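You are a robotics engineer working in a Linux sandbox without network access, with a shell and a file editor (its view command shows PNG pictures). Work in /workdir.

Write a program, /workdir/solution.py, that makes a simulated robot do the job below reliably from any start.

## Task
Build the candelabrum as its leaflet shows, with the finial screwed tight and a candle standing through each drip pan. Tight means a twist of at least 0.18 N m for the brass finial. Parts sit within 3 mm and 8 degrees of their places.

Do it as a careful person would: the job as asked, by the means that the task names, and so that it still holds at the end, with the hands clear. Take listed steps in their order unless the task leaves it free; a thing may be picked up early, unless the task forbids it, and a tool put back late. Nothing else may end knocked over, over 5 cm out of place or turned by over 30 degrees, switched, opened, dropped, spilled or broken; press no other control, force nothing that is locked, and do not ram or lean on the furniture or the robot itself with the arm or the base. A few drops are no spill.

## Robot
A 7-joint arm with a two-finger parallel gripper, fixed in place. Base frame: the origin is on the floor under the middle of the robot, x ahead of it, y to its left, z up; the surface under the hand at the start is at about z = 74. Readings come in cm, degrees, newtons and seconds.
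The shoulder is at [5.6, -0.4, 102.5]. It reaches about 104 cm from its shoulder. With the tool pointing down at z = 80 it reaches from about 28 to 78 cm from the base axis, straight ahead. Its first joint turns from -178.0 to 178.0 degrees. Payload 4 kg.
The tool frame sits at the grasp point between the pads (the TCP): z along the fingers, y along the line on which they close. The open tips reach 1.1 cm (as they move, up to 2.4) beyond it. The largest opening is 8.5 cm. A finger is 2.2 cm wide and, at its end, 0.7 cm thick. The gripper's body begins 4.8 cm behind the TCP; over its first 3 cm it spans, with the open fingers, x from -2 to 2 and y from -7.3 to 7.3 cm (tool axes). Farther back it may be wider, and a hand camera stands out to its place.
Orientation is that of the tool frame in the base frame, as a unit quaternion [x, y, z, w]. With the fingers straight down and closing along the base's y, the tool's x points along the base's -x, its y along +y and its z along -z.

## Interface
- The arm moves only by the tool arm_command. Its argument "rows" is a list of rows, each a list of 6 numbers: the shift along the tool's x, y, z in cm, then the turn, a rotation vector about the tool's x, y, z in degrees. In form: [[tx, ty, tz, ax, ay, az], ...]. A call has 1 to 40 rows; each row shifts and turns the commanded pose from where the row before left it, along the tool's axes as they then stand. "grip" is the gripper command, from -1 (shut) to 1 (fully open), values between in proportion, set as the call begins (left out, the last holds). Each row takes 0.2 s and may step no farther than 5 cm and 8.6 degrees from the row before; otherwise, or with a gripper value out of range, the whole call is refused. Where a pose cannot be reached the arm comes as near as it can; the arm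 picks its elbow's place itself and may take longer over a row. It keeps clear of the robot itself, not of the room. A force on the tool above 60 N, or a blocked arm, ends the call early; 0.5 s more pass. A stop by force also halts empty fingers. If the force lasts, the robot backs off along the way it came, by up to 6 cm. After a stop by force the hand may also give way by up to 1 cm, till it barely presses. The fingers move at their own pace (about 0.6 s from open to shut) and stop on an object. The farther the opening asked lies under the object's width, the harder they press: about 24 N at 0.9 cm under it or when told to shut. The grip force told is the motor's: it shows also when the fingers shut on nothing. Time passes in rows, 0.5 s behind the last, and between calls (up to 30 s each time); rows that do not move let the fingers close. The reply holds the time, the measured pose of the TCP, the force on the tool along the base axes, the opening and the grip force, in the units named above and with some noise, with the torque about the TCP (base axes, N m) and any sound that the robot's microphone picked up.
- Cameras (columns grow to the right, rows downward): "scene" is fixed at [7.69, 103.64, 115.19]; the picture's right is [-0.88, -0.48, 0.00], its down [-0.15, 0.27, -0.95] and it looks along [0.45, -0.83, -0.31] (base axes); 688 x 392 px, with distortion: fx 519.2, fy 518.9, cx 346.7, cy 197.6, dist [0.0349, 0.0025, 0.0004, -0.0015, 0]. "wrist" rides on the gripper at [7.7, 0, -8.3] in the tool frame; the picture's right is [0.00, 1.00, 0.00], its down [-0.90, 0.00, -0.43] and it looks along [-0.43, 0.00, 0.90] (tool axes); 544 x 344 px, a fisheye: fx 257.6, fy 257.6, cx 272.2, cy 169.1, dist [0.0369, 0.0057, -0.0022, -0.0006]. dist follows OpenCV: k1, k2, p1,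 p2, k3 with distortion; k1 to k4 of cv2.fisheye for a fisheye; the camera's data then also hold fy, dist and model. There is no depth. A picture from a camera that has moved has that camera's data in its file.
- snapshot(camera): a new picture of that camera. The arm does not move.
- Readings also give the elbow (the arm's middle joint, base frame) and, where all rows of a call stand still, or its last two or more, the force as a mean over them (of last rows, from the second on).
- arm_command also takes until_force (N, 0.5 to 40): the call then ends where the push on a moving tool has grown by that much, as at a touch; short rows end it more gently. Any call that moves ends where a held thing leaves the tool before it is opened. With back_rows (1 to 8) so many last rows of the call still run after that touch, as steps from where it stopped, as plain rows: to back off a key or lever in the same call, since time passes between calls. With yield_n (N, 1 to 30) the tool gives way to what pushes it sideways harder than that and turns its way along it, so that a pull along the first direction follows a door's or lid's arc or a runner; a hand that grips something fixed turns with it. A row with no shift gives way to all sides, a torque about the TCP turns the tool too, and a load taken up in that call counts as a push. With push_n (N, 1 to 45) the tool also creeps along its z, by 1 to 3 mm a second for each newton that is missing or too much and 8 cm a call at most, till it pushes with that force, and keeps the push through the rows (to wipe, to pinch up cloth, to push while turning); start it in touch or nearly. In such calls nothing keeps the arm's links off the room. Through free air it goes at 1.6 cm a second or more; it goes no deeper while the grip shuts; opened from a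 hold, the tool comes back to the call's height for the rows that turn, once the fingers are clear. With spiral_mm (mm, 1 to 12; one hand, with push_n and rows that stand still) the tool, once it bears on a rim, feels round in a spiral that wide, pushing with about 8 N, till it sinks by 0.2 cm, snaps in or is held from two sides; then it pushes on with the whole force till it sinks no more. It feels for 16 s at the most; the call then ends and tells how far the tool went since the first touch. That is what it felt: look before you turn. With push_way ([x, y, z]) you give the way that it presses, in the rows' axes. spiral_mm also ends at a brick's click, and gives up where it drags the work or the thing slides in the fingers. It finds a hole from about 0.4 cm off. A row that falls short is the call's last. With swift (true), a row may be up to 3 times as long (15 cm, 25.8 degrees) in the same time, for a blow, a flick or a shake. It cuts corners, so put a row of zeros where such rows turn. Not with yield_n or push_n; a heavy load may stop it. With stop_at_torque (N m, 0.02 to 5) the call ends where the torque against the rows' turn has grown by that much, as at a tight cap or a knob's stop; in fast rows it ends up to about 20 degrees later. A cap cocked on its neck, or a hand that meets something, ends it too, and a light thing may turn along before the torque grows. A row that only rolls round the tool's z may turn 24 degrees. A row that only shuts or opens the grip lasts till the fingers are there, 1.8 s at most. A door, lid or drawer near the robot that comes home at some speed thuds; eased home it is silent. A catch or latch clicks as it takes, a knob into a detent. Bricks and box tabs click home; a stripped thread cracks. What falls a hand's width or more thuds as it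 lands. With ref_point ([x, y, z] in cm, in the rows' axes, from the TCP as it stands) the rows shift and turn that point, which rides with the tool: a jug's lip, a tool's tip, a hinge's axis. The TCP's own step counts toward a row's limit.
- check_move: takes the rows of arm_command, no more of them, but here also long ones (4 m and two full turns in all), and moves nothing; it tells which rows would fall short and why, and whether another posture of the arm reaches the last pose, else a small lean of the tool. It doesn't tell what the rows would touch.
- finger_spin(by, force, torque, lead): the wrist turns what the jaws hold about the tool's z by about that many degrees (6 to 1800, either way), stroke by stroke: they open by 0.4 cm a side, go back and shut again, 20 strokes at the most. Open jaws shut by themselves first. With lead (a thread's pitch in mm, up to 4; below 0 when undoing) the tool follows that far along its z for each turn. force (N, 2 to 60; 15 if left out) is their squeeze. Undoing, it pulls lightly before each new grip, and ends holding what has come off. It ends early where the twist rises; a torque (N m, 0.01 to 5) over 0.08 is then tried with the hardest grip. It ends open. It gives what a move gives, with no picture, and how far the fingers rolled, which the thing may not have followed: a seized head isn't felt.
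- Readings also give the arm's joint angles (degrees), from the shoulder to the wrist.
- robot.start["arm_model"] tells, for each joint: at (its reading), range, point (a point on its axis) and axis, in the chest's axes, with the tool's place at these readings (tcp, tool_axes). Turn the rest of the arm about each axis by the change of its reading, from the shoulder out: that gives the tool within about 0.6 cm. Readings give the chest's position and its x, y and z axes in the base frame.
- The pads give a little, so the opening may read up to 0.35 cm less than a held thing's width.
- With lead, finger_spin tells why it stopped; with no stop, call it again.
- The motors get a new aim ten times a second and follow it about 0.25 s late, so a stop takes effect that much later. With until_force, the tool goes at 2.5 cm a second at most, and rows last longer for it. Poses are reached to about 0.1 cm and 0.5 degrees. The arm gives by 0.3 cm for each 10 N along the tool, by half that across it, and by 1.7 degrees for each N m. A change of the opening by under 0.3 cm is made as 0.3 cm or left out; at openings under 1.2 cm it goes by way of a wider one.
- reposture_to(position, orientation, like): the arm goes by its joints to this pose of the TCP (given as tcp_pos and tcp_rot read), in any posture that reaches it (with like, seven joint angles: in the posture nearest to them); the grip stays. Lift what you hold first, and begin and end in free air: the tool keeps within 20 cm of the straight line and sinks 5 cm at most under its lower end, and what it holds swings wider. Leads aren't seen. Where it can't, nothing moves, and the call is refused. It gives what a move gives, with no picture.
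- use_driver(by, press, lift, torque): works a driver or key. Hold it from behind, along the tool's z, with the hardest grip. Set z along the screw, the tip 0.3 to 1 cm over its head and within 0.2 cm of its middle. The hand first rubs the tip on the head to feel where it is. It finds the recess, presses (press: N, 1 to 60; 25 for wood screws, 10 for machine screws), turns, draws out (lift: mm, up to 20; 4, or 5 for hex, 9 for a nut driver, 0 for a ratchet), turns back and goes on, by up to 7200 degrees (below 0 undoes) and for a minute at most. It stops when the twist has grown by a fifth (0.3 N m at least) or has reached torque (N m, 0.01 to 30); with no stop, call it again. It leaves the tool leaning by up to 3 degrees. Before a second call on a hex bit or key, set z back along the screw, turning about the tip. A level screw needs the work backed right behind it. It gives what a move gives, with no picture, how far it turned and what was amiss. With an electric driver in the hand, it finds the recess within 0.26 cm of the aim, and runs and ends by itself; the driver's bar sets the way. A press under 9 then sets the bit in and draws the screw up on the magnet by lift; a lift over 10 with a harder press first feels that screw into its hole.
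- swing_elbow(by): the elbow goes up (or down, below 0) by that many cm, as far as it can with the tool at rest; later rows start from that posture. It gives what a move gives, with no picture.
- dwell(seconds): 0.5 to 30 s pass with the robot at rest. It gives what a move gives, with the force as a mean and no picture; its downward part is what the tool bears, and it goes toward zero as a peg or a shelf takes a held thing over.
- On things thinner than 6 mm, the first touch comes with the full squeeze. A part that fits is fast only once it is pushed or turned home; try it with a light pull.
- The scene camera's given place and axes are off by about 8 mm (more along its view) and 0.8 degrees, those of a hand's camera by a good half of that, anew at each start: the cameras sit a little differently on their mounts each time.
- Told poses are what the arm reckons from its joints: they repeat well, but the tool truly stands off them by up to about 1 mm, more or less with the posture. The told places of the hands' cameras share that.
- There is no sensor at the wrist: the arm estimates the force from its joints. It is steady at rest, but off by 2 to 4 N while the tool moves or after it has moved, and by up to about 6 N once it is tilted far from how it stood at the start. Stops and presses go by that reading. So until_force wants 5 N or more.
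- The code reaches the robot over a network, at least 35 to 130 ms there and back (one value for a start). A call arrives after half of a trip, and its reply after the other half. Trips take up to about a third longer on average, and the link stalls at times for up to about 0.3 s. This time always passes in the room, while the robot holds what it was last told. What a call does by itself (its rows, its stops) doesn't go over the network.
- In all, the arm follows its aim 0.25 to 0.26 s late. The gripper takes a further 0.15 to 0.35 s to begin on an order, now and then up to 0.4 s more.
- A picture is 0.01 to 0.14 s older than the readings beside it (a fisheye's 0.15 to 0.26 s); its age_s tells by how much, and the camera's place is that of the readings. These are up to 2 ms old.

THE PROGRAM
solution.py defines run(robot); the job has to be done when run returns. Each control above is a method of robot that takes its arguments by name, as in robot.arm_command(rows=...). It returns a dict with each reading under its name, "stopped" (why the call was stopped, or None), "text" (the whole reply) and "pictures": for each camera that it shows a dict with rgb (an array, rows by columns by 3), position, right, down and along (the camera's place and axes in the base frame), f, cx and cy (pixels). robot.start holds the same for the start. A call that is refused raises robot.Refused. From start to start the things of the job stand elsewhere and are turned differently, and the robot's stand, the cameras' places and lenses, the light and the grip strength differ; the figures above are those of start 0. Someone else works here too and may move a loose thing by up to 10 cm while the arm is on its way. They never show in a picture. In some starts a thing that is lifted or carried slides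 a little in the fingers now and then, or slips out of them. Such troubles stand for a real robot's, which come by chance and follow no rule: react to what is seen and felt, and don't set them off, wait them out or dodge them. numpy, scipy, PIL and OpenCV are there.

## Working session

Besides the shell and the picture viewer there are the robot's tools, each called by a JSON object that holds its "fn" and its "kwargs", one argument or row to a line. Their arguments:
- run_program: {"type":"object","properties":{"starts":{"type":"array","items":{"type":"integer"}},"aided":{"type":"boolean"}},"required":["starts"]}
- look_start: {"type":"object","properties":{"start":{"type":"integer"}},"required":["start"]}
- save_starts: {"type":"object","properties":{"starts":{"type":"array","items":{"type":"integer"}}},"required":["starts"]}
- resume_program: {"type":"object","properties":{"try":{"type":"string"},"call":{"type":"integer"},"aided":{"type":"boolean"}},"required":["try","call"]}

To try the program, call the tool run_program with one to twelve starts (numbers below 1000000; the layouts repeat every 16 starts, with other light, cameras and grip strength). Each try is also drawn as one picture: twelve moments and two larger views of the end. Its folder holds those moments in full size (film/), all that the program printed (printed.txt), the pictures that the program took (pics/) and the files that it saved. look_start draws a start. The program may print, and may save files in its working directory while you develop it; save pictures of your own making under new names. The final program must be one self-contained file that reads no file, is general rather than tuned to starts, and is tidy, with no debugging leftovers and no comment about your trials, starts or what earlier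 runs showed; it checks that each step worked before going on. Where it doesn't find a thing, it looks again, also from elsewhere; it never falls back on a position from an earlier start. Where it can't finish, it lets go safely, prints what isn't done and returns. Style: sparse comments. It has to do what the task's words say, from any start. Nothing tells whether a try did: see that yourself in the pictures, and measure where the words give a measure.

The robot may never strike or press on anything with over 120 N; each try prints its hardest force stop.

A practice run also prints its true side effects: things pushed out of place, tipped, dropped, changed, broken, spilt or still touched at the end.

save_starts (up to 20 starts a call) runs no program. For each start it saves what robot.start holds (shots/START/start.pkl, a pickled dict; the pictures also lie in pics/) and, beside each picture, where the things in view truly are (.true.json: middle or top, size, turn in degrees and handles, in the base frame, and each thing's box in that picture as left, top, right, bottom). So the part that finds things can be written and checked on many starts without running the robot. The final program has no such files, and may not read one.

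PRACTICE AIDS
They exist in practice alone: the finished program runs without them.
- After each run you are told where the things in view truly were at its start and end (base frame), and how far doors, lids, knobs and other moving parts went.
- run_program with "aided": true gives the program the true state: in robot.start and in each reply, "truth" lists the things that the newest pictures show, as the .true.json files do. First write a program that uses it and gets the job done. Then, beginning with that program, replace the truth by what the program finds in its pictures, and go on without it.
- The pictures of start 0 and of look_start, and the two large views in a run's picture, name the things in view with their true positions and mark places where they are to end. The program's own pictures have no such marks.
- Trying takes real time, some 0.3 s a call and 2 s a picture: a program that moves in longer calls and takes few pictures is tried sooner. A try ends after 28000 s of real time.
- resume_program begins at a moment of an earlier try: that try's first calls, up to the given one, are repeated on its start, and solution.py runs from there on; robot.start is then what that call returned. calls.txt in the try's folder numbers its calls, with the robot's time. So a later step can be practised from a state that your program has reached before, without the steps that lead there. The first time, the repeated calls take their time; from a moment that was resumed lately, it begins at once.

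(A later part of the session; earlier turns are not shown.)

```bash
cd /workdir/src; cat p4_arm.py p5_plan.py
```

```text
# ---------------------------------------------------------------- the arm

class Kinematics:
    def __init__(self, start):
        model = start['arm_model']
        chest = pose(start['chest position'], np.array(start['chest axes']).T)
        self.limits = np.array(model['range'], float)
        self.points = apply(chest, model['point'])
        self.axes = unit(np.array(model['axis']) @ chest[:3, :3].T)
        self.tool = chest @ pose(model['tcp'], Rotation.from_matrix(np.array(model['tool_axes']).T).as_matrix())
        points, axes, tool = self.forward(-np.array([model['at']]))
        self.points, self.axes, self.tool = points[0], axes[0], tool[0]
        self.shoulder = np.array([*self.points[0, :2], self.points[1, 2]])
        self.upper, self.fore = np.diff(self.points[[1, 3, 5], 2])
        self.hand = self.tool[2, 3] - self.points[5, 2]

    def forward(self, joints):
        """Joint places, joint axes and tool poses for rows of joint angles."""
        chain = np.tile(np.eye(4), (len(joints), 1, 1))
        points, axes = [], []
        for point, axis, angles in zip(self.points, self.axes, np.transpose(joints)):
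            points.append(chain[:, :3, :3] @ point + chain[:, :3, 3])
            axes.append(chain[:, :3, :3] @ axis)
            link = np.tile(np.eye(4), (len(joints), 1, 1))
            link[:, :3, :3] = Rotation.from_rotvec(np.outer(angles, axis), degrees=True).as_matrix()
            link[:, :3, 3] = point - link[:, :3, :3] @ point
            chain = chain @ link
        return np.stack(points, 1), np.stack(axes, 1), chain @ self.tool

    def refine(self, joints, target, rounds=8):
        """The joint angles nearest to the given ones that reach the target; unreachable rows are dropped."""
        joints = np.array(joints, float)
        for _ in range(rounds + 1):
            points, axes, tools = self.forward(joints)
            miss = np.c_[target[:3, 3] - tools[:, :3, 3],
                         30 * Rotation.from_matrix(target[:3, :3] @ tools[:, :3, :3].transpose(0, 2, 1)).as_rotvec()]
            reached = np.linalg.norm(miss, axis=1) < 0.03
            if reached.all():
                break
            jacobian = np.concatenate([np.cross(axes, tools[:, None, :3, 3] - points), 30 * axes], axis=2)
            gram = jacobian.transpose(0, 2, 1) @ jacobian + 0.3 * np.eye(6)
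            joints += np.clip(np.degrees(jacobian @ np.linalg.solve(gram, miss[..., None]))[..., 0], -15, 15)
        return joints[reached]

    def bend(self, joints, place):
        """Moves the shoulder and the elbow so that the tool comes near a place; the wrist stays as it is."""
        joints, free = np.array(joints, float), [0, 1, 3]
        for _ in range(12):
            points, axes, tool = (values[0] for values in self.forward([joints]))
            jacobian = np.cross(axes, tool[:3, 3] - points)[free]
            step = jacobian @ np.linalg.solve(jacobian.T @ jacobian + 30 * np.eye(3), place - tool[:3, 3])
            joints[free] = np.clip(joints[free] + np.clip(np.degrees(step), -10, 10), *(self.limits[free] + [12, -8]).T)
        return joints

    def tool_at(self, joints):
        return self.forward([joints])[2][0]

    def margin(self, joints):
        return np.minimum(joints - self.limits[:, 0], self.limits[:, 1] - joints)

    def postures(self, targets):
        """For each target a range of postures with the elbow up, and how awkward each is: infinite if out of reach."""
        targets = np.asarray(targets).reshape(-1, 1, 4, 4)
        line = targets[..., :3, 3] - self.hand * targets[..., :3, 2] - self.shoulder
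        span = np.linalg.norm(line, axis=-1, keepdims=True)
        stretch = span[..., 0] / (self.upper + self.fore)
        swivel = np.radians([0.0, -15, 15, -30, 30, -48, 48, -66, 66])
        side = unit(np.cross(line, UP))
        ahead = (span ** 2 + self.upper ** 2 - self.fore ** 2) / (2 * span)
        out = np.cross(side, unit(line)) * np.cos(swivel)[:, None] + side * np.sin(swivel)[:, None]
        elbow = ahead * unit(line) + np.sqrt(np.maximum(self.upper ** 2 - ahead ** 2, 1e-6)) * out
        angles, links = [], Rotation.identity()
        for way in (unit(elbow), unit(line - elbow)):
            way = links.inv().apply(way.reshape(-1, 3))
            angles.append(np.c_[np.arctan2(way[:, 1], way[:, 0]), np.arccos(np.clip(way[:, 2], -1, 1))])
            links = links * Rotation.from_euler('ZY', angles[-1])
        inner = np.hstack(angles).reshape(len(targets), -1, 4)
        inner = np.where(np.abs(inner[..., 2:3]) > np.pi / 2, inner * [1, -1, 1, 1] + [np.pi, 0, np.pi, 0], inner)
        rest = links.inv().as_matrix().reshape(len(targets), -1, 3, 3) @ targets[..., :3, :3] @ self.tool[:3, :3].T
        wrist = np.stack([np.arctan2(rest[..., 1, 2], rest[..., 0, 2]), np.arccos(np.clip(rest[..., 2, 2], -1, 1)),
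                          np.arctan2(rest[..., 2, 1], -rest[..., 2, 0])], -1)
        joints = np.concatenate([np.dstack([inner, wrist]), np.dstack([inner, wrist * [1, -1, 1] + [np.pi, 0, np.pi]])], 1)
        joints = (np.degrees(joints) * np.sign(self.axes.sum(1)) + 180) % 360 - 180
        margin = self.margin(joints)
        cost = np.tile(swivel / 0.8, 2) ** 2 + 2 * (ramp(margin, 25, 0) ** 2).sum(-1) + 1.5 * ramp(stretch, 0.95, 0.995)
        cost += ramp(np.abs(joints[..., 5]), 18, 0) + (joints[..., 2] / 70) ** 2 + (joints[..., 4] / 140) ** 2
        return joints, np.where((margin.min(-1) > 4) & (stretch > 0.42) & (stretch < 0.993), cost, np.inf)

    def through(self, *stations):
        """Like postures, for runs of nearby targets that one posture has to pass; the joints are those at the first."""
        joints, cost = self.postures(stations[0])
        for targets in stations[1:]:
            further, more = self.postures(targets)
            cost = np.where(np.abs(further - joints).max(-1) < 70, np.maximum(cost, more), np.inf)
        return joints, cost


class Hand:
    """The robot's controls, in terms of tool poses."""

    def __init__(self, robot):
        self.robot, self.reading = robot, robot.start
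        self.kinematics = Kinematics(robot.start)
        self.lens = Lens(robot.start['pictures']['wrist'])
        self.wood = None

    def do(self, control, **arguments):
        try:
            self.reading = getattr(self.robot, control)(**arguments)
        except self.robot.Refused as refusal:
            raise Refusal(f'{control} was refused: {refusal}') from None
        return self.reading['stopped']

    @property
    def tool(self):
        return pose(self.reading['tcp_pos'], Rotation.from_quat(self.reading['tcp_rot']).as_matrix())

    @property
    def joints(self):
        return np.array(self.reading['joint angles'], float)

    @property
    def opening(self):
        return float(np.clip(self.reading['opening'], 0, 8.5))

    @property
    def force(self):
        return np.array(self.reading['force'], float)

    def move(self, target, pace=2.0, **options):
        """Goes straight to the target by so many cm a row; tells why it stopped short, if it did."""
        start = self.tool
        distance, angle = gap(start, target)
        count = int(max(distance / pace, angle / min(6.0, 5 * pace))) + 1
        stations = [blend(start, target, k / count) for k in range(count + 1)]
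        steps = [inverse(a) @ b for a, b in zip(stations, stations[1:])]
        rows = [[*step[:3, 3].tolist(), *rotation_between(np.eye(4), step).tolist()] for step in steps]
        for k in range(0, count, 40):
            stopped = self.do('arm_command', rows=rows[k:k + 40], **options)
            if stopped:
                return stopped
        return None

    def swing(self, joints):
        tool = self.kinematics.tool_at(joints)
        return self.do('reposture_to', position=tool[:3, 3].tolist(), like=joints.tolist(),
                       orientation=Rotation.from_matrix(tool[:3, :3]).as_quat().tolist())

    def grip(self, opening):
        for _ in range(3):
            before = self.opening
            self.do('arm_command', rows=[[0] * 6] * 2, grip=float(np.clip(opening / 4.25 - 1, -1, 1)))
            if abs(self.opening - opening) < 0.25 or self.reading['grasp_force'] > 10 and abs(self.opening - before) < 0.05:
                break

    def look(self):
        self.do('dwell', seconds=0.5)
        return View(self.robot.snapshot(camera='wrist')['pictures']['wrist'], self.lens, self.opening, self.wood)


# ---------------------------------------------------------------- keeping clear

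HAND_BOXES = [((5.8, 0, -12.0), (10.0, 2.0, -7.3)), ((3.0, 0, -18.0), (8.7, 4.6, -12.0)), ((-5.7, 0, -12.3), (0, 1.9, -7.3))]
WRIST_RADIUS, WRIST_SPAN = 4.4, (-33.0, -7.8)


@functools.lru_cache(64)
def hand_bulk(opening):
    """The hand's boxes on its +y side, and the corners that can come nearest to a table."""
    boxes = np.array(finger_boxes(opening) + HAND_BOXES)
    corners = np.vstack([list(itertools.product(*box.T)) for box in boxes])
    rings = [circle(0, 0, z, WRIST_RADIUS, 12) for z in WRIST_SPAN]
    return boxes.astype(np.float32), np.vstack([corners, corners * [1, -1, 1], *rings])


def hand_gap(tool, opening, points):
    """The least distance from the hand to the points, as far as 4 cm."""
    local = ((points - tool[:3, 3]) @ tool[:3, :3]).astype(np.float32)
    local = local[(np.abs(local[:, 1]) < 11.5) & (np.abs(local[:, 0] - 2) < 12) & (local[:, 2] < 6.5)]
    local[:, 1] = np.abs(local[:, 1])
    along = np.maximum(np.maximum(WRIST_SPAN[0] - local[:, 2], local[:, 2] - WRIST_SPAN[1]), 0)
    least = np.hypot(np.maximum(np.hypot(local[:, 0], local[:, 1]) - WRIST_RADIUS, 0), along).min(initial=4.0)
    for low, high in hand_bulk(round(opening, 1))[0]:
        outside = np.maximum(np.maximum(low - local, local - high), 0)
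        least = min(least, np.sqrt(np.einsum('nd,nd->n', outside, outside).min(initial=16.0)))
    return float(least)


def lowest(tool, opening, carried=()):
    return float((np.vstack([hand_bulk(round(opening, 1))[1], *carried]) @ tool[2, :3]).min() + tool[2, 3])


def skin_of(things):
    return np.vstack([np.zeros((0, 3))] + [apply(thing.pose, thing.kind.skin) for thing in things])


class Space:
    """All that stands in the way, as points."""

    def __init__(self, bench, things):
        self.points = np.vstack([bench.clutter, skin_of(things)])
        self.tree = cKDTree(self.points)
        self.tall = self.points[self.points[:, 2] > TABLE + 8][::3]

    def hand(self, tool, opening):
        return min(hand_gap(tool, opening, self.points), lowest(tool, opening) - TABLE)

    def part(self, points):
        return min(self.tree.query(points, distance_upper_bound=4.0)[0].min(), points[:, 2].min() - TABLE, 4.0)

    def links(self, joint_places):
        least = joint_places[[3, 5], 2].min() - TABLE
        for a, b in (joint_places[[1, 3]], joint_places[[3, 5]]):
            t = np.clip((self.tall - a) @ (b - a) / ((b - a) @ (b - a)), 0, 1)
            least = np.linalg.norm(self.tall - a - t[:, None] * (b - a), axis=1).min(initial=least)
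        return least - 6.5

    def along(self, start, end, opening, carried=None, step=2.5):
        """The least gap on a straight way, its start left out."""
        count = int(gap(start, end)[0] / step) + 1
        least = 4.0
        for tool in (blend(start, end, (k + 1) / count) for k in range(count)):
            least = min(least, self.hand(tool, opening), 4.0 if carried is None else self.part(apply(tool, carried)))
            if least < 0.15:
                break
        return least


def crowding(distance, least=0.25):
    return np.inf if distance < least else 0.6 / distance - 0.15


# ---------------------------------------------------------------- choosing grasps

GRIPS = {STEM: ((0, 0, 4.2), 4.95), HUB: ((0, 0, 1.9), 5.8), ARM: ((CUP, 0, 2.5), 2.88), CROWN: ((0, 0, 2.65), 5.1),
         FINIAL: ((0, 0, 2.1), 2.75), PAN: ((0, 0, 1.7), 5.55), CANDLE: ((0, 0, 8.8), 2.06)}
TURNS = np.arange(0, 360, 15)


@functools.lru_cache(None)
def grasps(kind):
    """Tool poses in the part's frame by style and by turn about the gripped axis, and how poor each is."""
    centre, width = GRIPS[kind]
    poses, costs = [], []
    bites = ((1.4, 0, 0), (0.9, 0, 0.5), (0.85, 0.3, 0.9), (0.85, -0.3, 0.9), (0.6, 0.45, 2), (0.6, -0.45, 2))
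    for tilt, (depth, aside, cost) in itertools.product(range(-180, 180, 10), bites):
        if aside and (tilt == 0 or kind is STEM):
            continue
        style = turn(x=180) @ turn(y=tilt) @ shift(aside, 0, depth - tip_reach(width))
        poses.append([shift(*centre) @ turn(z=a) @ style for a in TURNS])
        crosswise = 6 * np.cos(np.radians(TURNS)) ** 2 if kind is ARM else 0 * TURNS
        costs.append(cost + (min(abs(tilt), 100) / 70) ** 2 + 0.7 * (tilt < 0) + crosswise)
    return np.array(poses), np.array(costs)


class Goal:
    """Where a part is to go, on a host or else on the table, and for how many cm it slides down to get there."""

    def __init__(self, kind, local, slide=0.0, host=None):
        self.kind, self.local, self.slide, self.host = kind, local, slide, host
        self.upright_tool = kind is FINIAL and host is not None
        self.part = None

    @property
    def place(self):
        return self.host.pose @ self.local if self.host else self.local


class Plan:
    """A grasp with its way in, for the sake of a goal."""

    def __init__(self, cost, thing, hold, opening, back, goal):
        self.cost, self.thing, self.hold, self.opening, self.back, self.goal = cost, thing, hold, opening, back, goal


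class Planner:
    def __init__(self, kinematics, space, ceiling):
        self.kinematics, self.space, self.ceiling = kinematics, space, ceiling

    def above(self, tool, opening, carried=()):
        """The pose over the given one at which the hand and its load clear all loose things."""
        high = raised(tool, max(self.ceiling - lowest(tool, opening, carried), 0))
        arm = self.kinematics
        wrist = high[:3, 3] - arm.hand * high[:3, 2] - arm.shoulder
        out = np.linalg.norm(wrist[:2])
        most = np.sqrt(max((0.975 * (arm.upper + arm.fore)) ** 2 - wrist[2] ** 2, 1))
        return pose(-unit(wrist * [1, 1, 0]) * max(out - most, 0)) @ high

    def clear(self, start, end, opening, carried):
        """Whether the arm can go straight by its joints from one posture to another."""
        places, _, tools = self.kinematics.forward(np.linspace(start, end, int(np.abs(end - start).max() / 4) + 2))
        floor = min(self.ceiling, lowest(tools[0], opening, carried)) - 2.5
        for joint_places, tool in zip(places[1:], tools[1:]):
            room = min([self.space.hand(tool, opening), *(self.space.part(apply(tool, part)) for part in carried)])
            if room < 1.5 or lowest(tool, opening, carried) < floor or self.space.links(joint_places) < 0:
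                return False
        return np.linalg.norm((tools[:, :3, 3] - self.kinematics.shoulder)[:, :2], axis=1).min() > 20

    def ease(self, tools, rise):
        """How awkward it is for the arm to come down to each pose."""
        return self.kinematics.through(tools, shift(z=rise) @ tools)[1].min(1)

    def postures(self, stations, near=0):
        """Joint angles at the first station that suit going on through the others, the best first."""
        joints, costs = (values[0] for values in self.kinematics.through(*stations))
        costs = costs + np.abs(joints - near).max(1) / 150
        last = self.kinematics.postures(stations[-1])[0][0]
        for k in np.argsort(costs):
            if np.isfinite(costs[k]) and self.space.links(self.kinematics.forward(last[[k]])[0][0]) > 0:
                yield joints[k]

    def reaches(self, *stations):
        return next(self.postures(stations), None) is not None

    def pick_cost(self, thing, tool):
        """How tight it is to take a part by this tool pose, with the opening and the way in that suit."""
        width = GRIPS[thing.kind][1]
        own = skin_of([thing])
        for opening, extra in ((width + 1.6, 0), (width + 0.9, 1)):
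            room = min(hand_gap(tool, opening, self.space.points), hand_gap(tool, opening, own) + 1.0)
            if room > 0.3 + 0.3 * (not extra) and hand_gap(tool, opening, own) > 0.25:
                break
        else:
            return np.inf, None, None
        carried = apply(inverse(tool), own[::2])
        for back in (5.0, 11.0):
            before = tool @ shift(z=-back)
            high = self.above(before, opening)
            way_in = min(self.space.along(tool, before, opening, step=1.8), self.space.along(before, high, opening, step=4) - 0.5)
            if way_in < 0.3 or min(hand_gap(tool @ shift(z=-d), opening, own) for d in (1.5, 3.0)) < 0.25:
                continue
            out = lift_path(tool, back, thing.kind)
            out.append(self.above(out[-1], width, [carried]))
            way_out = min(self.space.along(a, b, width, carried, 3.0) for a, b in zip(out, out[1:]))
            if way_out > 0.3 and self.reaches(high, before, tool):
                cost = extra + (back > 5) + crowding(min(room, way_in + 0.5)) + 0.5 * crowding(way_out)
                return cost + 0.3 * crowding(lowest(tool, width) - TABLE, 0.1), opening, back
        return np.inf, None, None

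    def place_cost(self, goal, tool, carried):
        width = GRIPS[goal.kind][1]
        room = min(self.space.hand(tool, width), self.space.hand(tool, width + 1.2))
        if room < 0.15:
            return np.inf
        entry = raised(tool, goal.slide + 1)
        away = tool @ shift(z=-5)
        high = self.above(entry, width, [carried])
        room = min(room + 0.2, self.space.along(tool, entry, width), self.space.along(entry, high, width, step=4))
        if room < 0.3 or not self.reaches(high, entry, tool):
            return np.inf
        return crowding(min(room, self.space.along(tool, away, width + 1.2), self.space.along(away, self.above(away, width + 1.2), width + 1.2, step=4)))

    def putting(self, goal, tools):
        """How awkward it is to let go of a part at each tool pose."""
        askew = goal.upright_tool & (tools[..., 2, 2] > -0.99)
        costs = np.where(askew | ~over_table(goal.kind, tools), np.inf, 6 * tools[..., 2, 1] ** 2)
        possible = np.isfinite(costs)
        if possible.any():
            costs[possible] += self.ease(tools[possible], goal.slide + 2)
        return costs

    def placing(self, goal, hold, joints):
        """The best pose at a goal for a part that is held, with its cost."""
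        places = np.array([goal.place @ turn(z=a) for a in TURNS[::len(TURNS) // (goal.kind.fold or len(TURNS))]])
        tools = places @ inverse(hold)
        postures, awkward = self.kinematics.postures(tools)
        costs = self.putting(goal, tools) + np.min(np.abs(postures - joints).max(-1) / 150 + np.isinf(awkward) * 9, axis=1)
        best = (np.inf, None)
        for k in np.argsort(costs):
            if costs[k] < best[0]:
                best = min(best, (costs[k] + self.place_cost(goal, tools[k], apply(hold, goal.kind.hull)), places[k]), key=cost_of)
        return best

    def best(self, thing, goal):
        """The cheapest way to bring a part to a goal, or None."""
        kind = thing.kind
        holds, poorness = grasps(kind)
        if 30 < thing.tilt < 150:
            centre, up = pose(GRIPS[kind][0]), thing.pose[2, :3]
            holds = centre @ turn(z=bearing(up) % 15) @ inverse(centre) @ holds
        picks, puts = thing.pose @ holds, goal.place @ holds
        putting = self.putting(goal, puts)
        possible = over_table(kind, picks) & np.isfinite(putting).any(1)[:, None]
        taking = np.full(poorness.shape, np.inf)
        if possible.any():
            taking[possible] = poorness[possible] + 6 * picks[possible][:, 2, 1] ** 2 + self.ease(picks[possible], 5)
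        stride = len(TURNS) // (kind.fold or len(TURNS))
        queue, places, best = [], {}, None
        for style, a in zip(*np.nonzero(np.isfinite(taking))):
            turns = np.arange(a % stride, len(TURNS), stride)
            turns = turns[np.argsort(putting[style, turns])]
            turns = turns[np.isfinite(putting[style, turns])]
            if len(turns):
                queue.append((taking[style, a] + putting[style, turns[0]], style, a, turns))
        for least, style, a, turns in sorted(queue, key=cost_of)[:1200]:
            if best and least + 0.8 > best.cost:
                break
            cost, opening, back = self.pick_cost(thing, picks[style, a])
            cost += taking[style, a]
            for b in turns:
                if cost + putting[style, b] + 0.4 >= (best.cost if best else np.inf):
                    break
                if (style, b) not in places:
                    places[style, b] = self.place_cost(goal, puts[style, b], apply(inverse(holds[style, b]), kind.hull))
                total = cost + putting[style, b] + places[style, b]
                if total < (best.cost if best else np.inf):
                    best = Plan(total, thing, inverse(holds[style, a]), opening, back, goal)
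        return best


def cost_of(option):
    return option[0]


def over_table(kind, tools):
    bulk = hand_bulk(round(GRIPS[kind][1], 1))[1]
    return (tools[..., 2, :3] @ bulk.T).min(-1) + tools[..., 2, 3] > TABLE + 0.15


def resting_attitudes(kind):
    """How a part may be put down on the way: upright, and on its side or leaning so that it falls upright."""
    if kind is ARM:
        leans = np.array([turn(x=90) @ turn(x=a, y=b) for a in range(-12, 13) for b in range(-12, 13)])
        side = leans[np.argmin(((kind.balance - kind.hull) @ leans[:, 2, :3].T).max(0))]
        mirror = np.diag([1.0, -1, 1, 1])
        return [], [side, mirror @ side @ mirror]
    tilt = kind.rests[np.argmin(np.abs(kind.rests - 90))]
    return [np.eye(4)] * (kind is not CANDLE), [turn(y=tilt if 60 < tilt < 120 else 72)]


def lift_path(tool, back, kind):
    """The poses by which a part is taken up and, if it was reached from the side, drawn out."""
    lifted = raised(tool, 4.0 if kind in (CANDLE, ARM) else 1.5)
    return [tool, lifted] + [lifted @ shift(z=-back)] * (back > 5)
```

```bash
cd /workdir/src; cat p6_room.py p7_stock.py
```

```text
# ---------------------------------------------------------------- getting about

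class Workplace:
    """What is known of the bench and the things on it, and how to get about and look."""

    def __init__(self, robot):
        self.hand = Hand(robot)
        self.arm = self.hand.kinematics
        self.bench = Bench.unknown()
        self.base = Thing(BASE)
        self.view = self.held = self.hold = None
        self.things, self.way_out = [], []
        scene = robot.start['pictures']['scene']
        eye, along = np.array(scene['position']), np.array(scene['along'])
        self.middle = eye + along * (TABLE + 8 - eye[2]) / min(along[2], -0.1)

    def members(self, *without):
        return [member for thing in self.things for member in thing.group if member not in without]

    def planner(self, *without):
        tops = [apply(member.pose, member.kind.hull)[:, 2].max() for member in self.members(*without)]
        return Planner(self.arm, Space(self.bench, self.members(*without)), max([TABLE + 19.4, *tops]) + 2.5)

    @property
    def load(self):
        return [apply(self.hold, self.held.kind.skin[::2])] if self.held else []

    def look(self):
        view = self.view = self.hand.look()
        if self.held:
            self.held.pose = view.tool @ self.hold
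            view.load = Thing(self.held.kind, self.held.pose)
        return view

    def go(self, target, pace=2.5, **options):
        stopped = self.hand.move(target, pace, **options)
        if stopped:
            raise Trouble(f'the hand was stopped on its way: {stopped}')

    def route(self, planner, end, lift, stride):
        """Joint angles to pass so that the tool follows an arc over everything, or None if that is not clear."""
        arm, start, opening, load = self.arm, self.hand.joints, self.hand.opening, self.load
        a, b = (arm.tool_at(joints)[:3, 3] - arm.shoulder for joints in (start, end))
        swept = (bearing(b) - bearing(a) + 180) % 360 - 180
        count = int(np.abs(end - start).max() / stride) + 1 + (lift > 0)
        way = [start]
        for t in np.arange(1, count) / count:
            out, up = (1 - t) * np.array([np.hypot(*a[:2]), a[2]]) + t * np.array([np.hypot(*b[:2]), b[2]])
            place = arm.shoulder + heading(bearing(a) + t * swept) * out + UP * (up + lift)
            joints = start + t * (end - start)
            for _ in range(3):
                joints = arm.bend(joints, place)
                place = place + UP * max(planner.ceiling + lift - lowest(arm.tool_at(joints), opening, load), 0)
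            way.append(joints)
        way.append(end)
        return way[1:] if all(planner.clear(*leg, opening, load) for leg in zip(way, way[1:])) else None

    def withdraw(self):
        while self.way_out:
            self.go(self.way_out.pop(0), 1.0)

    def rise(self, planner):
        self.withdraw()
        high = planner.above(self.hand.tool, self.hand.opening, self.load)
        if gap(high, self.hand.tool)[0] > 0.5:
            self.go(high)

    def travel(self, stations):
        """Rises over everything and goes to the first station, in a posture that suits the others too."""
        planner = self.planner()
        self.rise(planner)
        for posture in itertools.islice(planner.postures(stations, self.hand.joints), 4):
            for end in self.arm.refine([posture], stations[0]):
                ways = (self.route(planner, end, *style) for style in ((0, 80), (2, 50), (6, 35), (12, 25), (20, 18)))
                way = next(filter(None, ways), [])
                try:
                    stopped = next(filter(None, map(self.hand.swing, way)), None)
                except Refusal:
                    continue
                if stopped:
                    raise Trouble(f'the arm was stopped on its way: {stopped}')
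                if way:
                    return
        raise Refusal('there is no clear way to a pose')

    def lookout(self, turned, out, height, pitch):
        way = heading(bearing(self.middle - self.arm.shoulder) + turned)
        axes = axes_from(way * np.sin(np.radians(pitch)) - UP * np.cos(np.radians(pitch)), way)
        return pose(self.arm.shoulder * [1, 1, 0] + way * out + UP * (TABLE + height), axes)

    def view_from(self, tools):
        views = []
        for tool in tools:
            try:
                self.travel([tool])
            except Refusal:
                continue
            views.append(self.look())
        return views

    def views_of(self, point, sides=(-70, 0, 70)):
        """Close views of a place from several sides."""
        planner, tools = self.planner(), []
        opening, load = self.hand.opening, self.load
        way = bearing(point - self.arm.shoulder)
        for side in sides:
            options = []
            for pitch, swing, extra in itertools.product((0, 12, 24, 36, 48, 60), (0, -15, 15, -30, 30), (0, 8)):
                aside = heading(way + side * 0.5 + swing)
                frame = pose(axes=axes_from(aside * np.sin(np.radians(pitch)) - UP * np.cos(np.radians(pitch)), aside)) @ turn(z=-side * 0.5)
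                ray = frame[:3, :3] @ CAMERA[:3, :3] @ (0, -0.1, 1)
                rise = planner.ceiling + 0.5 + extra - lowest(frame, opening, load) + apply(frame, CAMERA[:3, 3])[2] - point[2]
                tool = pose(point + ray * rise / ray[2] - apply(frame, CAMERA[:3, 3])) @ frame
                options.append((abs(swing) / 15 + abs(pitch - 12 - abs(side) / 3) / 20 + extra / 5, tool))
            costs = self.arm.postures([tool for _, tool in options])[1].min(1) + [cost for cost, _ in options]
            ranked = (options[k][1] for k in np.argsort(costs) if np.isfinite(costs[k]))
            tools += itertools.islice((tool for tool in ranked if planner.space.hand(tool, opening) > 2.5), 1)
        return self.view_from(sorted(tools, key=lambda tool: gap(tool, tools[0])[1],
                                     reverse=bool(tools) and gap(tools[-1], self.hand.tool)[1] < gap(tools[0], self.hand.tool)[1]))

    def sweep(self, offset=0):
        inner = [self.lookout(turned + offset, 40, 32, 15) for turned in (-52, -26, 0, 26, 52)]
        outer = [self.lookout(turned + offset, 62, 33, 35) for turned in (42, 21, 0, -21, -42)]
        order = 1 if np.cross(self.middle - self.arm.shoulder, self.hand.tool[:3, 3] - self.arm.shoulder)[2] < 0 else -1
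        return self.view_from(inner[::order] + outer[::order])


# ---------------------------------------------------------------- keeping track of the parts

KIT = {BASE: 1, RACK: 1, STEM: 1, CROWN: 1, CANDLE: 4, HUB: 1, PAN: 4, ARM: 4, FINIAL: 1}
GOOD, POOR = 0.5, 0.33


class Stock(Workplace):
    """Knows where every part is, and notices when one is no longer there."""

    disorders = (TIDY,)

    def lacking(self, kind):
        if kind is BASE:
            return int(self.base.quality < POOR)
        return KIT[kind] - sum(thing.kind is kind for thing in [*self.members(), self.held] if thing)

    def complete(self):
        return not any(self.lacking(kind) for kind in KIT)

    def others(self, thing):
        return [other for other in self.things if other is not thing]

    def forget(self, thing):
        thing.quality = 0.0
        if thing is not self.base:
            self.things = self.others(thing)

    def check(self, views):
        """Forgets the things that do not show where they were, and returns those places."""
        leads = []
        for thing in list(self.things):
            near = [view for view in views if view.shows(thing) and np.linalg.norm(view.eye - thing.centre) < 45]
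            twin = thing.copy(thing.pose)
            refit(twin, sorted(near, key=lambda view: np.linalg.norm(view.eye - thing.centre))[:4], self.others(thing), 0.3, (3, 2))
            if not any(len(edges.local) > 0.5 * edges.whole for edges in twin.matches):
                continue
            if twin.quality < POOR:
                self.forget(thing)
                leads.append(thing.centre)
            elif twin.quality > GOOD and (len(near) > 2 or np.linalg.norm(twin.centre - thing.centre) > 0.3):
                thing.put(twin.pose)
        return leads

    def watch(self):
        view = self.look()
        leads = self.check([view])
        if leads:
            raise Trouble('something is no longer where it was', leads)
        return view

    def discover(self, kind, views, middle, reach, disorders):
        """Adds what the views show of the lacking parts of a kind; returns the places of doubtful matches."""
        like = self.base if kind is BASE else Thing(kind)
        while self.lacking(kind):
            found = [thing for disorder in disorders
                     for thing in find(like, views, self.others(like), self.bench, middle, reach, self.lacking(kind), disorder)]
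            found.sort(key=lambda thing: -thing.quality)
            if not found or found[0].quality < GOOD:
                return [thing.centre for thing in found[:self.lacking(kind)] if thing.quality > 0.2]
            if kind is BASE:
                self.base.put(found[0].pose)
                self.base.quality = found[0].quality
                self.things = [self.base, *self.others(self.base)]
            for thing in found:
                if self.lacking(kind) and thing.quality >= GOOD and (kind is RACK or not overlaps(thing, self.things)):
                    self.things.append(thing)
        return []

    def review(self, views, middle, reach):
        """Brings what is known up to date with the views; returns the places that want a closer look."""
        before = self.check(views)
        known = [thing for thing in self.things if thing.quality]
        leads = [place for kind in KIT for place in self.discover(kind, views, middle, reach, (TIDY,) if kind in FIXTURES else self.disorders)]
        if FALLEN in self.disorders:
            leads += [place for kind in KIT if kind not in FIXTURES for place in self.discover(kind, views, middle, reach, (PERCHED,))]
        self.bench.survey_clutter([thing for thing in self.things if thing not in known])
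        return before + leads

    def survey(self, offset):
        views = self.sweep(offset)
        if self.hand.wood is None:
            self.hand.wood = np.median([view.wood for view in views], axis=0)
        for view in views:
            view.wood = self.hand.wood
        self.bench = Bench(views, self.middle)
        self.bench.survey_clutter(self.things)
        if not self.things:
            views = views + self.meet_base(views)
        return self.review(views, self.middle, 75)

    def meet_base(self, views):
        """Finds the base and, by close views of it, the camera's true place."""
        for guess in find(self.base, views, [], self.bench, self.middle, 50)[:2]:
            close = self.views_of(guess.centre + 4 * UP)
            for base in find(self.base, close, [], self.bench, guess.centre, 16)[:1]:
                calibrate(self.hand.lens, base, close, [])
                seen = [view for view in views if refit(base.copy(base.pose), [view], [], 0.3, (3, 2)) > POOR]
                if calibrate(self.hand.lens, base, close + seen, []) > 0.62:
                    self.base, self.things, base.quality = base, [base], quality(base)
                    return close
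        self.hand.lens.error = np.eye(4)
        raise Trouble('the marble base was not found')

    def take_stock(self, leads=(), sweeps=2):
        """Looks till every part is accounted for: first at the given places, then all over the bench."""
        leads = list(leads)
        for sweep in range(sweeps + 1):
            visited = []
            while leads and len(visited) < 6 and not self.complete():
                place = leads.pop(0)
                if all(np.linalg.norm((place - other)[:2]) > 6 for other in visited):
                    visited.append(place)
                    leads += self.review(self.views_of(place), place, 30)
            if self.complete() or sweep == sweeps:
                break
            leads = self.survey(13 * sweep)
        self.disorders = (TIDY, FALLEN)

    def free_spots(self, planner, near, count=3):
        """Bare places on the table within easy reach."""
        cells = self.bench.cells[::2, ::2].reshape(-1, 3)
        out = np.linalg.norm((cells - self.arm.shoulder)[:, :2], axis=1)
        cells = cells[(out > 36) & (out < 68) & self.bench.inside(cells, 8)]
        room = cKDTree(planner.space.points[:, :2]).query(cells[:, :2])[0]
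        room = np.minimum(room, np.linalg.norm((cells - self.base.centre)[:, :2], axis=1) - 14)
        merit = np.minimum(room, 13) - np.linalg.norm(cells - near, axis=1) / 12 - 2 * ~self.bench.inside(cells, 14)
        merit -= np.abs(np.linalg.norm((cells - self.arm.shoulder)[:, :2], axis=1) - 55) / 8
        spots = []
        for k in np.argsort(-merit):
            if len(spots) < count and room[k] > 4 and all(np.linalg.norm(cells[k] - spot) > 10 for spot in spots):
                spots.append(cells[k])
        return spots
```

```bash
cd /workdir/src; cat p8_job.py; cat hooks.py; cat t11.py; cat show.py
```

```text
# ---------------------------------------------------------------- handling parts

REGRASP = 11.0


def parking(kind, attitude, spot, yaw):
    place = turn(z=yaw) @ attitude
    place = pose((spot - apply(place, kind.shape.middle)) * [1, 1, 0]) @ place
    return Goal(kind, raised(place, TABLE - apply(place, kind.hull)[:, 2].min()))


class Job(Stock):
    def choose(self, goals):
        """The next move towards filling the goals: straight to one, or else to where a better grasp can be had."""
        kind = goals[0].kind
        things = [thing for thing in self.things if thing.kind is kind]
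        if not things or self.lacking(BASE):
            raise Trouble(f'the {(BASE if things else kind).name} was not found')
        plans = [[planner.best(thing, goal) for goal in goals] for thing, planner in zip(things, map(self.planner, things))]
        costs = np.array([[min(plan.cost, REGRASP) if plan else REGRASP + 1 for plan in row] for row in plans])
        i, j = min(zip(*linear_sum_assignment(costs)), key=lambda pair: costs[pair])
        if costs[i, j] < REGRASP:
            return plans[i][j]
        options = [(plan.cost, plan) for row in plans for plan in row if plan]
        options += [option for thing in things for option in self.detours(thing, goals)]
        if not options:
            raise Trouble(f'there is no way to grasp the {kind.name}')
        return min(options, key=cost_of)[1]

    def detours(self, thing, goals):
        """Plans that put a part down elsewhere, each with its cost all the way to a goal."""
        kind, planner = thing.kind, self.planner(thing)
        upright, lying = resting_attitudes(kind)

        def onward(place, targets):
            later = Thing(kind, place if kind is not PAN else pose(place[:3, 3] * [1, 1, 0] + TABLE * UP))
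            return min([plan.cost for plan in (planner.best(later, goal) for goal in targets) if plan], default=np.inf)

        for spot in self.free_spots(planner, thing.centre):
            standing = [parking(kind, attitude, spot, 0) for attitude in upright]
            laid = [parking(kind, attitude, spot, yaw) for attitude in lying for yaw in range(0, 360, 30)]
            for parkings, targets in ((standing, goals), (laid, goals), (laid, standing)):
                plans = (planner.best(thing, goal) for goal in parkings)
                options = [(plan.cost + onward(plan.goal.place, targets) + 2, plan) for plan in plans if plan]
                options = [option for option in options if np.isfinite(option[0])]
                if options:
                    return options
        return []

    def holding(self):
        return abs(self.hand.opening - GRIPS[self.held.kind][1]) < 0.6 and self.hand.reading['grasp_force'] > 8

    def refit_held(self, view):
        """Finds how the part sits in the fingers; it may have slid or swivelled between the pads."""
        kind, load, view.load = self.held.kind, view.load, None
        centre = apply(self.hold, GRIPS[kind][0])
        slips = [(0, 0, 0)] + list(itertools.product((0, -0.6, 0.6), (0, 0.6, 1.2), (0, -12, 12, -25, 25, -40, 40)))
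        best = None
        for k, (x, z, swivel) in enumerate(slips):
            twin = Thing(kind, view.tool @ shift(x, 0, z) @ spun(self.hold, (0, swivel, 0), centre))
            twin.allow([0.3, 0.1, 0.3, 1.5, 6, 2], view.tool[:3, :3], apply(twin.pose, GRIPS[kind][0]))
            fit([twin], [view], self.things, (9, 6, 4, 2.5, 2))
            if kind is HUB:
                turn_hub(twin, [view])
                fit([twin], [view], self.things, (4, 2.5, 2))
            twin.quality = quality(twin)
            best = twin if best is None or twin.quality > best.quality else best
            if best.quality > (0.55 if k == 0 else 0.72):
                break
        view.load = load
        if best.quality > POOR:
            self.hold = inverse(view.tool) @ best.pose
            self.held.pose = load.pose = best.pose
        return best.quality

    def pick(self, plan):
        hand, thing = self.hand, plan.thing
        centre, width = GRIPS[thing.kind]
        planned, others = thing.pose, self.others(thing)

        def grasp(back=0.0):
            return thing.pose @ inverse(plan.hold) @ shift(z=-back)

        self.travel([self.planner().above(grasp(plan.back), plan.opening), grasp(plan.back), grasp()])
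        hand.grip(plan.opening)
        high = self.watch()
        refit(thing, [high], others, 0.2, (3, 2))
        self.go(grasp(plan.back))
        if refit(thing, [high, self.watch()], others, 0.3, (5, 3, 2)) < POOR or gap(planned, thing.pose)[0] > 1.5:
            self.forget(thing)
            raise Trouble(f'the {thing.kind.name} does not lie as it seemed to', [thing.centre])
        self.way_out = [grasp(plan.back)]
        self.go(grasp(3.5), 1.0)
        if hand.move(grasp(), 0.4, until_force=9) and gap(hand.tool, grasp())[0] > 0.35:
            self.forget(thing)
            raise Trouble(f'the fingers met something on their way to the {thing.kind.name}', [thing.centre])
        hand.grip(0)
        self.things, self.held, self.hold = others, thing, inverse(hand.tool) @ thing.pose
        self.hold[1, 3] -= apply(self.hold, centre)[1]
        if not self.holding():
            self.held = None
            hand.grip(plan.opening)
            raise Trouble(f'the fingers missed the {thing.kind.name}', [thing.centre])
        self.way_out = lift_path(hand.tool, plan.back, thing.kind)[1:]
        self.withdraw()

    def aim(self, goal, height, near):
        """The tool pose that holds the part so high over its place, turned as little from near as its symmetry allows."""
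        place = goal.place
        spin = bearing((inverse(place) @ near)[:3, 0])
        if goal.kind.fold:
            spin = round(spin * goal.kind.fold / 360) * 360 / goal.kind.fold
        return raised(place @ turn(z=spin), height) @ inverse(self.hold)

    def height_over(self, goal):
        return (self.hand.tool @ self.hold)[2, 3] - goal.place[2, 3]

    def vantage(self, goal, near):
        """A pose beside the way in from which the camera sees past the part to its place."""
        planner, opening = self.planner(), self.hand.opening
        entry = self.aim(goal, goal.slide + 1.8, near)
        mouth = goal.place[:3, 3] + UP * goal.slide * (goal.kind is not ARM)
        rim = np.vstack([circle(*mouth, 2.0, 8), circle(*mouth - 2 * UP, 2.0, 8)])
        options = [(9.0, entry)]
        for way in [0 * UP] + [out * heading(a) for out in (3, 5.5, 8) for a in range(0, 360, 30)]:
            tool = pose(way) @ entry
            view = self.view.moved_to(tool)
            unseen = ~view.lens.covers(view.project(rim), 25) | view.hidden(rim, [Thing(goal.kind, tool @ self.hold)])
            options.append((6 * unseen.mean() + np.linalg.norm(way) / 8 + np.linalg.norm(view.eye - mouth) / 10, tool))
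        for _, tool in sorted(options, key=cost_of):
            high = planner.above(tool, opening, self.load)
            room = min(planner.space.along(a, b, opening, self.load[0]) for a, b in ((high, tool), (entry, tool)))
            if room > 0.8 and planner.reaches(high, tool, entry):
                return tool
        return entry

    def sight(self, goal):
        """Looks at the part in the fingers and at its place."""
        view = self.look()
        if self.refit_held(view) < POOR:
            raise Trouble(f'the {goal.kind.name} does not show in the fingers')
        leads = self.check([view])
        if leads:
            raise Trouble('something is no longer where it was', leads)
        if goal.host:
            refit(self.base, [view], self.others(self.base), 0.2, (4, 2.5, 2))
            self.base.quality = max(self.base.quality, GOOD)
        if goal.host not in (None, self.base):
            fit([goal.host.allow([0.1, 0.1, 0.05, 0.5, 0.5, 1.5])], [view], self.things, (3, 2))

    def settle(self, target):
        for _ in range(3):
            self.go(target, 1.0)
            distance, angle = gap(self.hand.tool, target)
            if distance < 0.035 and angle < 0.2:
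                break

    def lower(self, goal, near):
        """Slides the part down till it bears on something."""
        hand = self.hand
        for height, pace in ((goal.slide - 3, 0.1), (0.6, 0.4), (-0.3, 0.08)):
            for _ in range(2):
                if height > -0.3 and not 0.5 < height < self.height_over(goal):
                    break
                before = self.height_over(goal)
                stopped = hand.move(self.aim(goal, height, near), pace, until_force=7 if pace < 0.2 else 9)
                if not self.holding():
                    raise Trouble(f'the {goal.kind.name} left the fingers')
                if not stopped:
                    break
                if pace < 0.2 or before - self.height_over(goal) < 0.3:
                    return
                pace = 0.15

    def put(self, goal, near):
        planner, hand, hold = self.planner(), self.hand, self.hold
        vantage = self.vantage(goal, near) if goal.host else self.aim(goal, 3, near)
        high = planner.above(vantage, hand.opening, self.load)
        self.travel([high, vantage, self.aim(goal, goal.slide, near), self.aim(goal, 0, near)])
        self.sight(goal)
        if gap(hold, self.hold)[0] > 1.2 or gap(hold, self.hold)[1] > 8:
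            raise Trouble(f'the {goal.kind.name} has slid in the fingers')
        for attempt in range(3):
            vantage = self.vantage(goal, near) if goal.host else self.aim(goal, 3, near)
            if gap(hand.tool, vantage)[0] > 1.5:
                self.go(vantage, 1.5)
                self.sight(goal)
            self.go(self.aim(goal, goal.slide + 1.8, near), 1.0)
            self.settle(self.aim(goal, goal.slide + 0.4, near))
            self.way_out = [self.aim(goal, goal.slide + 1.8, near)]
            self.lower(goal, near)
            self.refit_held(self.look())
            if self.height_over(goal) < (0.3 if goal.kind is not FINIAL or not goal.host else goal.slide - 0.2):
                return
            self.withdraw()
        raise Trouble(f'the {goal.kind.name} does not go home')

    def let_go(self):
        thing, hand = self.held, self.hand
        thing.pose = hand.tool @ self.hold
        hand.grip(GRIPS[thing.kind][1] + 1.2)
        self.held = None
        self.way_out = [hand.tool @ shift(z=-5)]
        return thing

    def seated(self, goal, views, near):
        """Whether the views show a part at the goal; if so it counts as built in from now on."""
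        refit(self.base, views, self.others(self.base), 0.2, (3, 2))
        self.base.quality = max(self.base.quality, GOOD)
        part = Thing(goal.kind, goal.place).allow([0.3, 0.3, 0.3, 3, 3, 3])
        fit([part], views, self.things, (4, 2.5, 2))
        part.quality = quality(part)
        off = np.linalg.norm(part.centre - apply(goal.place, goal.kind.anchor))
        if part.quality < 0.4 or off > (0.45 if goal.kind is ARM else 0.3) or part.tilt > 6:
            return False
        goal.part = part if goal.kind is ARM else Thing(goal.kind, goal.place)
        self.base.riders.append(goal.part)
        return True

    def screw(self):
        for _ in range(8):
            self.hand.do('finger_spin', by=1080, force=15, torque=0.27, lead=1.0)
            if 'twist' in self.hand.reading['text']:
                return

    def advance(self, goals):
        """Makes one move with one part."""
        targets = goals
        if not self.held:
            plan = self.choose(goals)
            self.pick(plan)
            targets = [plan.goal]
        planner, kind = self.planner(), self.held.kind
        options = [(*planner.placing(goal, self.hold, self.hand.joints), goal) for goal in targets]
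        if not np.isfinite(min(options, key=cost_of)[0]):
            parkings = [parking(kind, attitude, spot, yaw) for spot in self.free_spots(planner, self.held.centre)
                        for attitude in sum(resting_attitudes(kind), []) for yaw in range(0, 360, 45)]
            options = [(*planner.placing(goal, self.hold, self.hand.joints), goal) for goal in parkings]
        cost, near, goal = min(options, key=cost_of, default=(np.inf, None, None))
        if not np.isfinite(cost):
            raise Trouble(f'there is no place to put the {kind.name} down')
        self.put(goal, near)
        if goal.upright_tool:
            self.screw()
        thing = self.let_go()
        self.withdraw()
        view = self.look()
        if not goal.host and refit(thing, [view], self.things, 0.4) > GOOD:
            self.things.append(thing)
        elif not goal.host:
            self.take_stock([thing.centre])
        elif not self.seated(goal, [view], near):
            raise Trouble(f'the {kind.name} does not sit right', [thing.centre])

    def recover(self, trouble, goals):
        leads = trouble.leads
        if self.held and not self.holding():
            leads.insert(0, self.hand.tool[:3, 3] * [1, 1, 0] + (TABLE + 2) * UP)
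            self.held = None
        self.withdraw()
        for goal in goals:
            if self.lacking(goal.kind) and not self.lacking(BASE) and any(np.linalg.norm((lead - goal.place[:3, 3])[:2]) < 10 for lead in leads):
                self.seated(goal, self.views_of(apply(goal.place, goal.kind.anchor)), None)
        self.take_stock(leads)

    def fill(self, goals):
        """Brings a part to each of the goals, which are all of one kind."""
        setbacks, trouble = 0, None
        while trouble or not all(goal.part for goal in goals):
            try:
                if trouble:
                    self.recover(trouble, [goal for goal in goals if not goal.part])
                    trouble = None
                else:
                    self.advance([goal for goal in goals if not goal.part])
            except Trouble as setback:
                setbacks, trouble = setbacks + 1, setback
                if setbacks > 6 + len(goals):
                    raise
        return [goal.part for goal in goals]

    def steps(self):
        base = self.base
        yield [Goal(STEM, shift(z=4.3), 15.1, base)]
        yield [Goal(HUB, shift(z=10.9), 8.5, base)]
        hub = next(rider for rider in base.riders if rider.kind is HUB)
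        yield [Goal(ARM, turn(z=a) @ shift(SOCKET, 0, 3.2), PEG, hub) for a in (0, 90, 180, 270)]
        yield [Goal(CROWN, shift(z=14.1), 5.3, base)]
        yield [Goal(FINIAL, shift(z=18.1), 1.3, base)]
        arms = [rider for rider in base.riders if rider.kind is ARM]
        yield [Goal(PAN, shift(CUP, 0, 3.1), 0.7, arm) for arm in arms]
        yield [Goal(CANDLE, shift(CUP, 0, 1.4), 3.9, arm) for arm in arms]


# ================================================================ DEV HOOKS
import pickle, time, copyreg, traceback, sys
np.set_printoptions(precision=2, suppress=True, linewidth=200)
KINDS = {k.name: k for k in (BASE, STEM, HUB, ARM, CROWN, FINIAL, PAN, CANDLE, RACK)}
DEV = dict(calls=0, views=[], log=None, robot=None, nview=0)
def log(*a):
    if DEV['log'] is None: DEV['log'] = open('log.txt', 'w', buffering=1)
    print('[%d|%.0f]' % (DEV['calls'], time.process_time()), *a, file=DEV['log'])
class _P(pickle.Pickler):
    def persistent_id(self, o):
        if isinstance(o, Kind): return ('kind', o.name)
        if isinstance(o, Shape):
            for k in KINDS.values():
                if k.shape is o: return ('shape', k.name)
        if isinstance(o, Spy): return ('robot', '')
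        if isinstance(o, Edges): return ('none', '')
        if isinstance(o, View) and self.light: return ('none', '')
        if type(o).__name__ in CLASSES and isinstance(o, type): return None
        if isinstance(o, type) and o.__name__ in CLASSES: return ('class', o.__name__)
CLASSES = ('Job', 'Workplace', 'Hand', 'Thing', 'Lens', 'View', 'Bench', 'Kinematics', 'Goal', 'Plan')
class _U(pickle.Unpickler):
    def persistent_load(self, p):
        return {'kind': lambda: KINDS[p[1]], 'shape': lambda: KINDS[p[1]].shape, 'robot': lambda: DEV['robot'], 'none': lambda: None, 'class': lambda: globals()[p[1]]}[p[0]]()
def dump(o, name, light=True):
    with open(name, 'wb') as f:
        p = _P(f); p.light = light; p.dump(o)
def undump(name):
    return _U(open(name, 'rb')).load()
def _lens_state(self):
    return {k: v for k, v in self.__dict__.items() if k not in ('rays', 'masks')}
def _lens_set(self, s):
    self.__init__(dict(f=s['focal'][0], fy=s['focal'][1], cx=s['centre'][0], cy=s['centre'][1], dist=s['dist'], model='fisheye' if s['fisheye'] else '', rgb=np.zeros(tuple(s['size'][::-1]) + (1,), np.uint8)))
    self.error = s['error']
Lens.__getstate__, Lens.__setstate__ = _lens_state, _lens_set
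View.__getstate__ = lambda self: {**self.__dict__, 'maps': {}}
Hand.__getstate__ = lambda self: {**self.__dict__, 'reading': {k: v for k, v in self.reading.items() if k != 'pictures'}}
class Spy:
    def __init__(self, robot):
        self.r, self.start, self.Refused = robot, robot.start, robot.Refused
    def __getattr__(self, name):
        def call(**a):
            try: r = getattr(self.r, name)(**a)
            except self.Refused as e:
                log('REFUSED', name, e); raise
            DEV['calls'] += 1
            if name == 'snapshot':
                DEV['truth'] = r.get('truth'); return r
            b = {k: (len(v) if k == 'rows' else v) for k, v in a.items() if k not in ('position', 'orientation', 'like')}
            if name != 'dwell' or a['seconds'] > 0.5:
                log('   ', name[:6], b, 't%.0f' % r['time'], np.array(r['tcp_pos']), 'F', np.array(r['force']), 'M', np.array(r['wrist_torque']), 'o', r['opening'], 'g', r['grasp_force'], r['stopped'] or '',
                    '|'.join(l for l in r['text'].split('\n') if l.split(':')[0] not in ('time', 'tcp_pos', 'tcp_rot', 'force', 'wrist_torque', 'opening', 'grasp_force', 'joint angles', 'elbow', 'chest position', 'chest axes') and not l.startswith('joints allow'))[:400],
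                    np.round(r['joint angles']) if name == 'reposture_to' else '')
            return r
        return call
def wrap(cls, name, show=None):
    f = getattr(cls, name)
    def g(self, *a, **k):
        if show is None: log('>', name, *[getattr(getattr(x, 'kind', None), 'name', '') for x in a])
        r = f(self, *a, **k)
        if show: show(self, r, *a, **k)
        return r
    setattr(cls, name, g)
def describe(p):
    if p is None: return 'None'
    T = p.thing.pose @ inverse(p.hold); U = p.place @ inverse(p.hold)
    return '%s at %s tilt %.0f cost %.1f (%.0f/%.0f, o%.1f, b%d)' % (p.thing.kind.name, p.thing.centre, p.thing.tilt, p.cost, angle_between(T[:3, 2], -UP) * np.sign(T[2, 0] + 1e-6), angle_between(U[:3, 2], -UP) * np.sign(U[2, 0] + 1e-6), p.opening - GRIPS[p.thing.kind][1], p.back)
def flush_view(job):
    if DEV.get('view') is not None:
        v = DEV['view']
        dump((v, [(m.kind, m.pose) for m in job.members()] + ([(job.held.kind, v.load.pose)] if job.held and v.load else []), DEV.get('truth')), 'view_%03d.pkl' % DEV['nview'], light=False)
def _look(job, v):
    DEV['nview'] += 1; DEV['view'] = v; log('  look', DEV['nview']); flush_view(job)
wrap(Workplace, 'look', _look)
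def _refit(job, q, thing, *a, **k):
    log('  refit', thing.kind.name, 'q %.2f' % q, thing.pose[:3, 3], 'yaw %.1f tilt %.1f' % (bearing(thing.pose[:3, 0]), thing.tilt)); flush_view(job)
def _refit_held(job, q, view):
    log('  held q %.2f' % q, 'grip pt', apply(job.hold, GRIPS[job.held.kind][0]), 'axis', job.hold[:3, 2], 'x', job.hold[:3, 0], 'world', job.held.pose[:3, 3], 'tilt %.1f' % job.held.tilt); flush_view(job)
if 'DEVRUN' in globals():
    wrap(Job, 'plan', lambda job, p, *a: log('PLAN', describe(p)))
    wrap(Job, 'refit', _refit)
    wrap(Job, 'refit_held', _refit_held)
def checkpoint(job, *extra):
    log('CHECKPOINT', DEV['calls']); dump((job, extra), 'state_%d.pkl' % DEV['calls'])
def resume(robot, path):
    job, extra = undump(path); job.hand.reading = robot.start
    DEV['calls'] = int(path.split('_')[-1][:-4])
    return job, extra
def list_things(job):
    for t in job.things: log('  thing', t.kind.name, t.centre, 'tilt %.0f' % t.tilt, 'q %.2f' % getattr(t, 'quality', 0))
    log('  lens', job.hand.lens.error[:3, 3], rotation_between(np.eye(4), job.hand.lens.error))
from t7 import *
class R:
    def __init__(s,n): s.start=pickle.load(open(f'../shots/{n}/start.pkl','rb'))
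def offline(s):
    views,truth=loadrun(s); job=Job(R(s)); job.hand.lens=views[0].lens; job.hand.wood=views[0].wood
    job.sweep=lambda o:views[:10]
    def views_of(p):
        return sorted(views[10:],key=lambda v:np.linalg.norm(v.project(p)-[272,143]))[:3]
    job.views_of=views_of
    job.take_stock(sweeps=1); return job,truth
if __name__=='__main__':
  for s in map(int,sys.argv[1:]):
    t0=time.process_time(); job,truth=offline(s)
    print(s,'lacking',[k.name for k in KIT if job.lacking(k)],'minq %.2f'%min(t.quality for t in job.things),'%.0fs'%(time.process_time()-t0),flush=True)
    job.hand.robot=None; job.bench.views=[]; del job.sweep, job.views_of; dump(job,f'/tmp/job{s}.pkl')
import sys,importlib.util,numpy as np,cv2
sys.path.insert(0,'/workdir/src')
from mont import mont
src=open('/workdir/src/lib.py').read()+open('/workdir/src/hooks.py').read()
exec(compile(src,'lib','exec'))
exec(open('/workdir/src/dev.py').read().split('np.set_printoptions(precision=2,suppress=True,linewidth=160)')[1])
def getview(run,n):
    v,th,truth=undump(f'/workdir/runs/{run}/view_{n:03d}.pkl'); things=[Thing(k,p) for k,p in th]
    load=v.load; v.load=None
    return v,things,truth
if __name__=='__main__':
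    scale=float(sys.argv[1]); cols=int(sys.argv[2]); ims=[]; labels=[]
    for a in sys.argv[3:]:
        run,ns=a.split(':')
        for n in map(int,ns.split(',')):
            v,things,_=getview(run,n); ims.append(overlay(v,things,scale) if things else cv2.resize(v.rgb[:,:,::-1],None,fx=scale,fy=scale)); labels.append(f'{run}:{n}')
    mont(ims,cols,'/workdir/v/a.png',labels)
```

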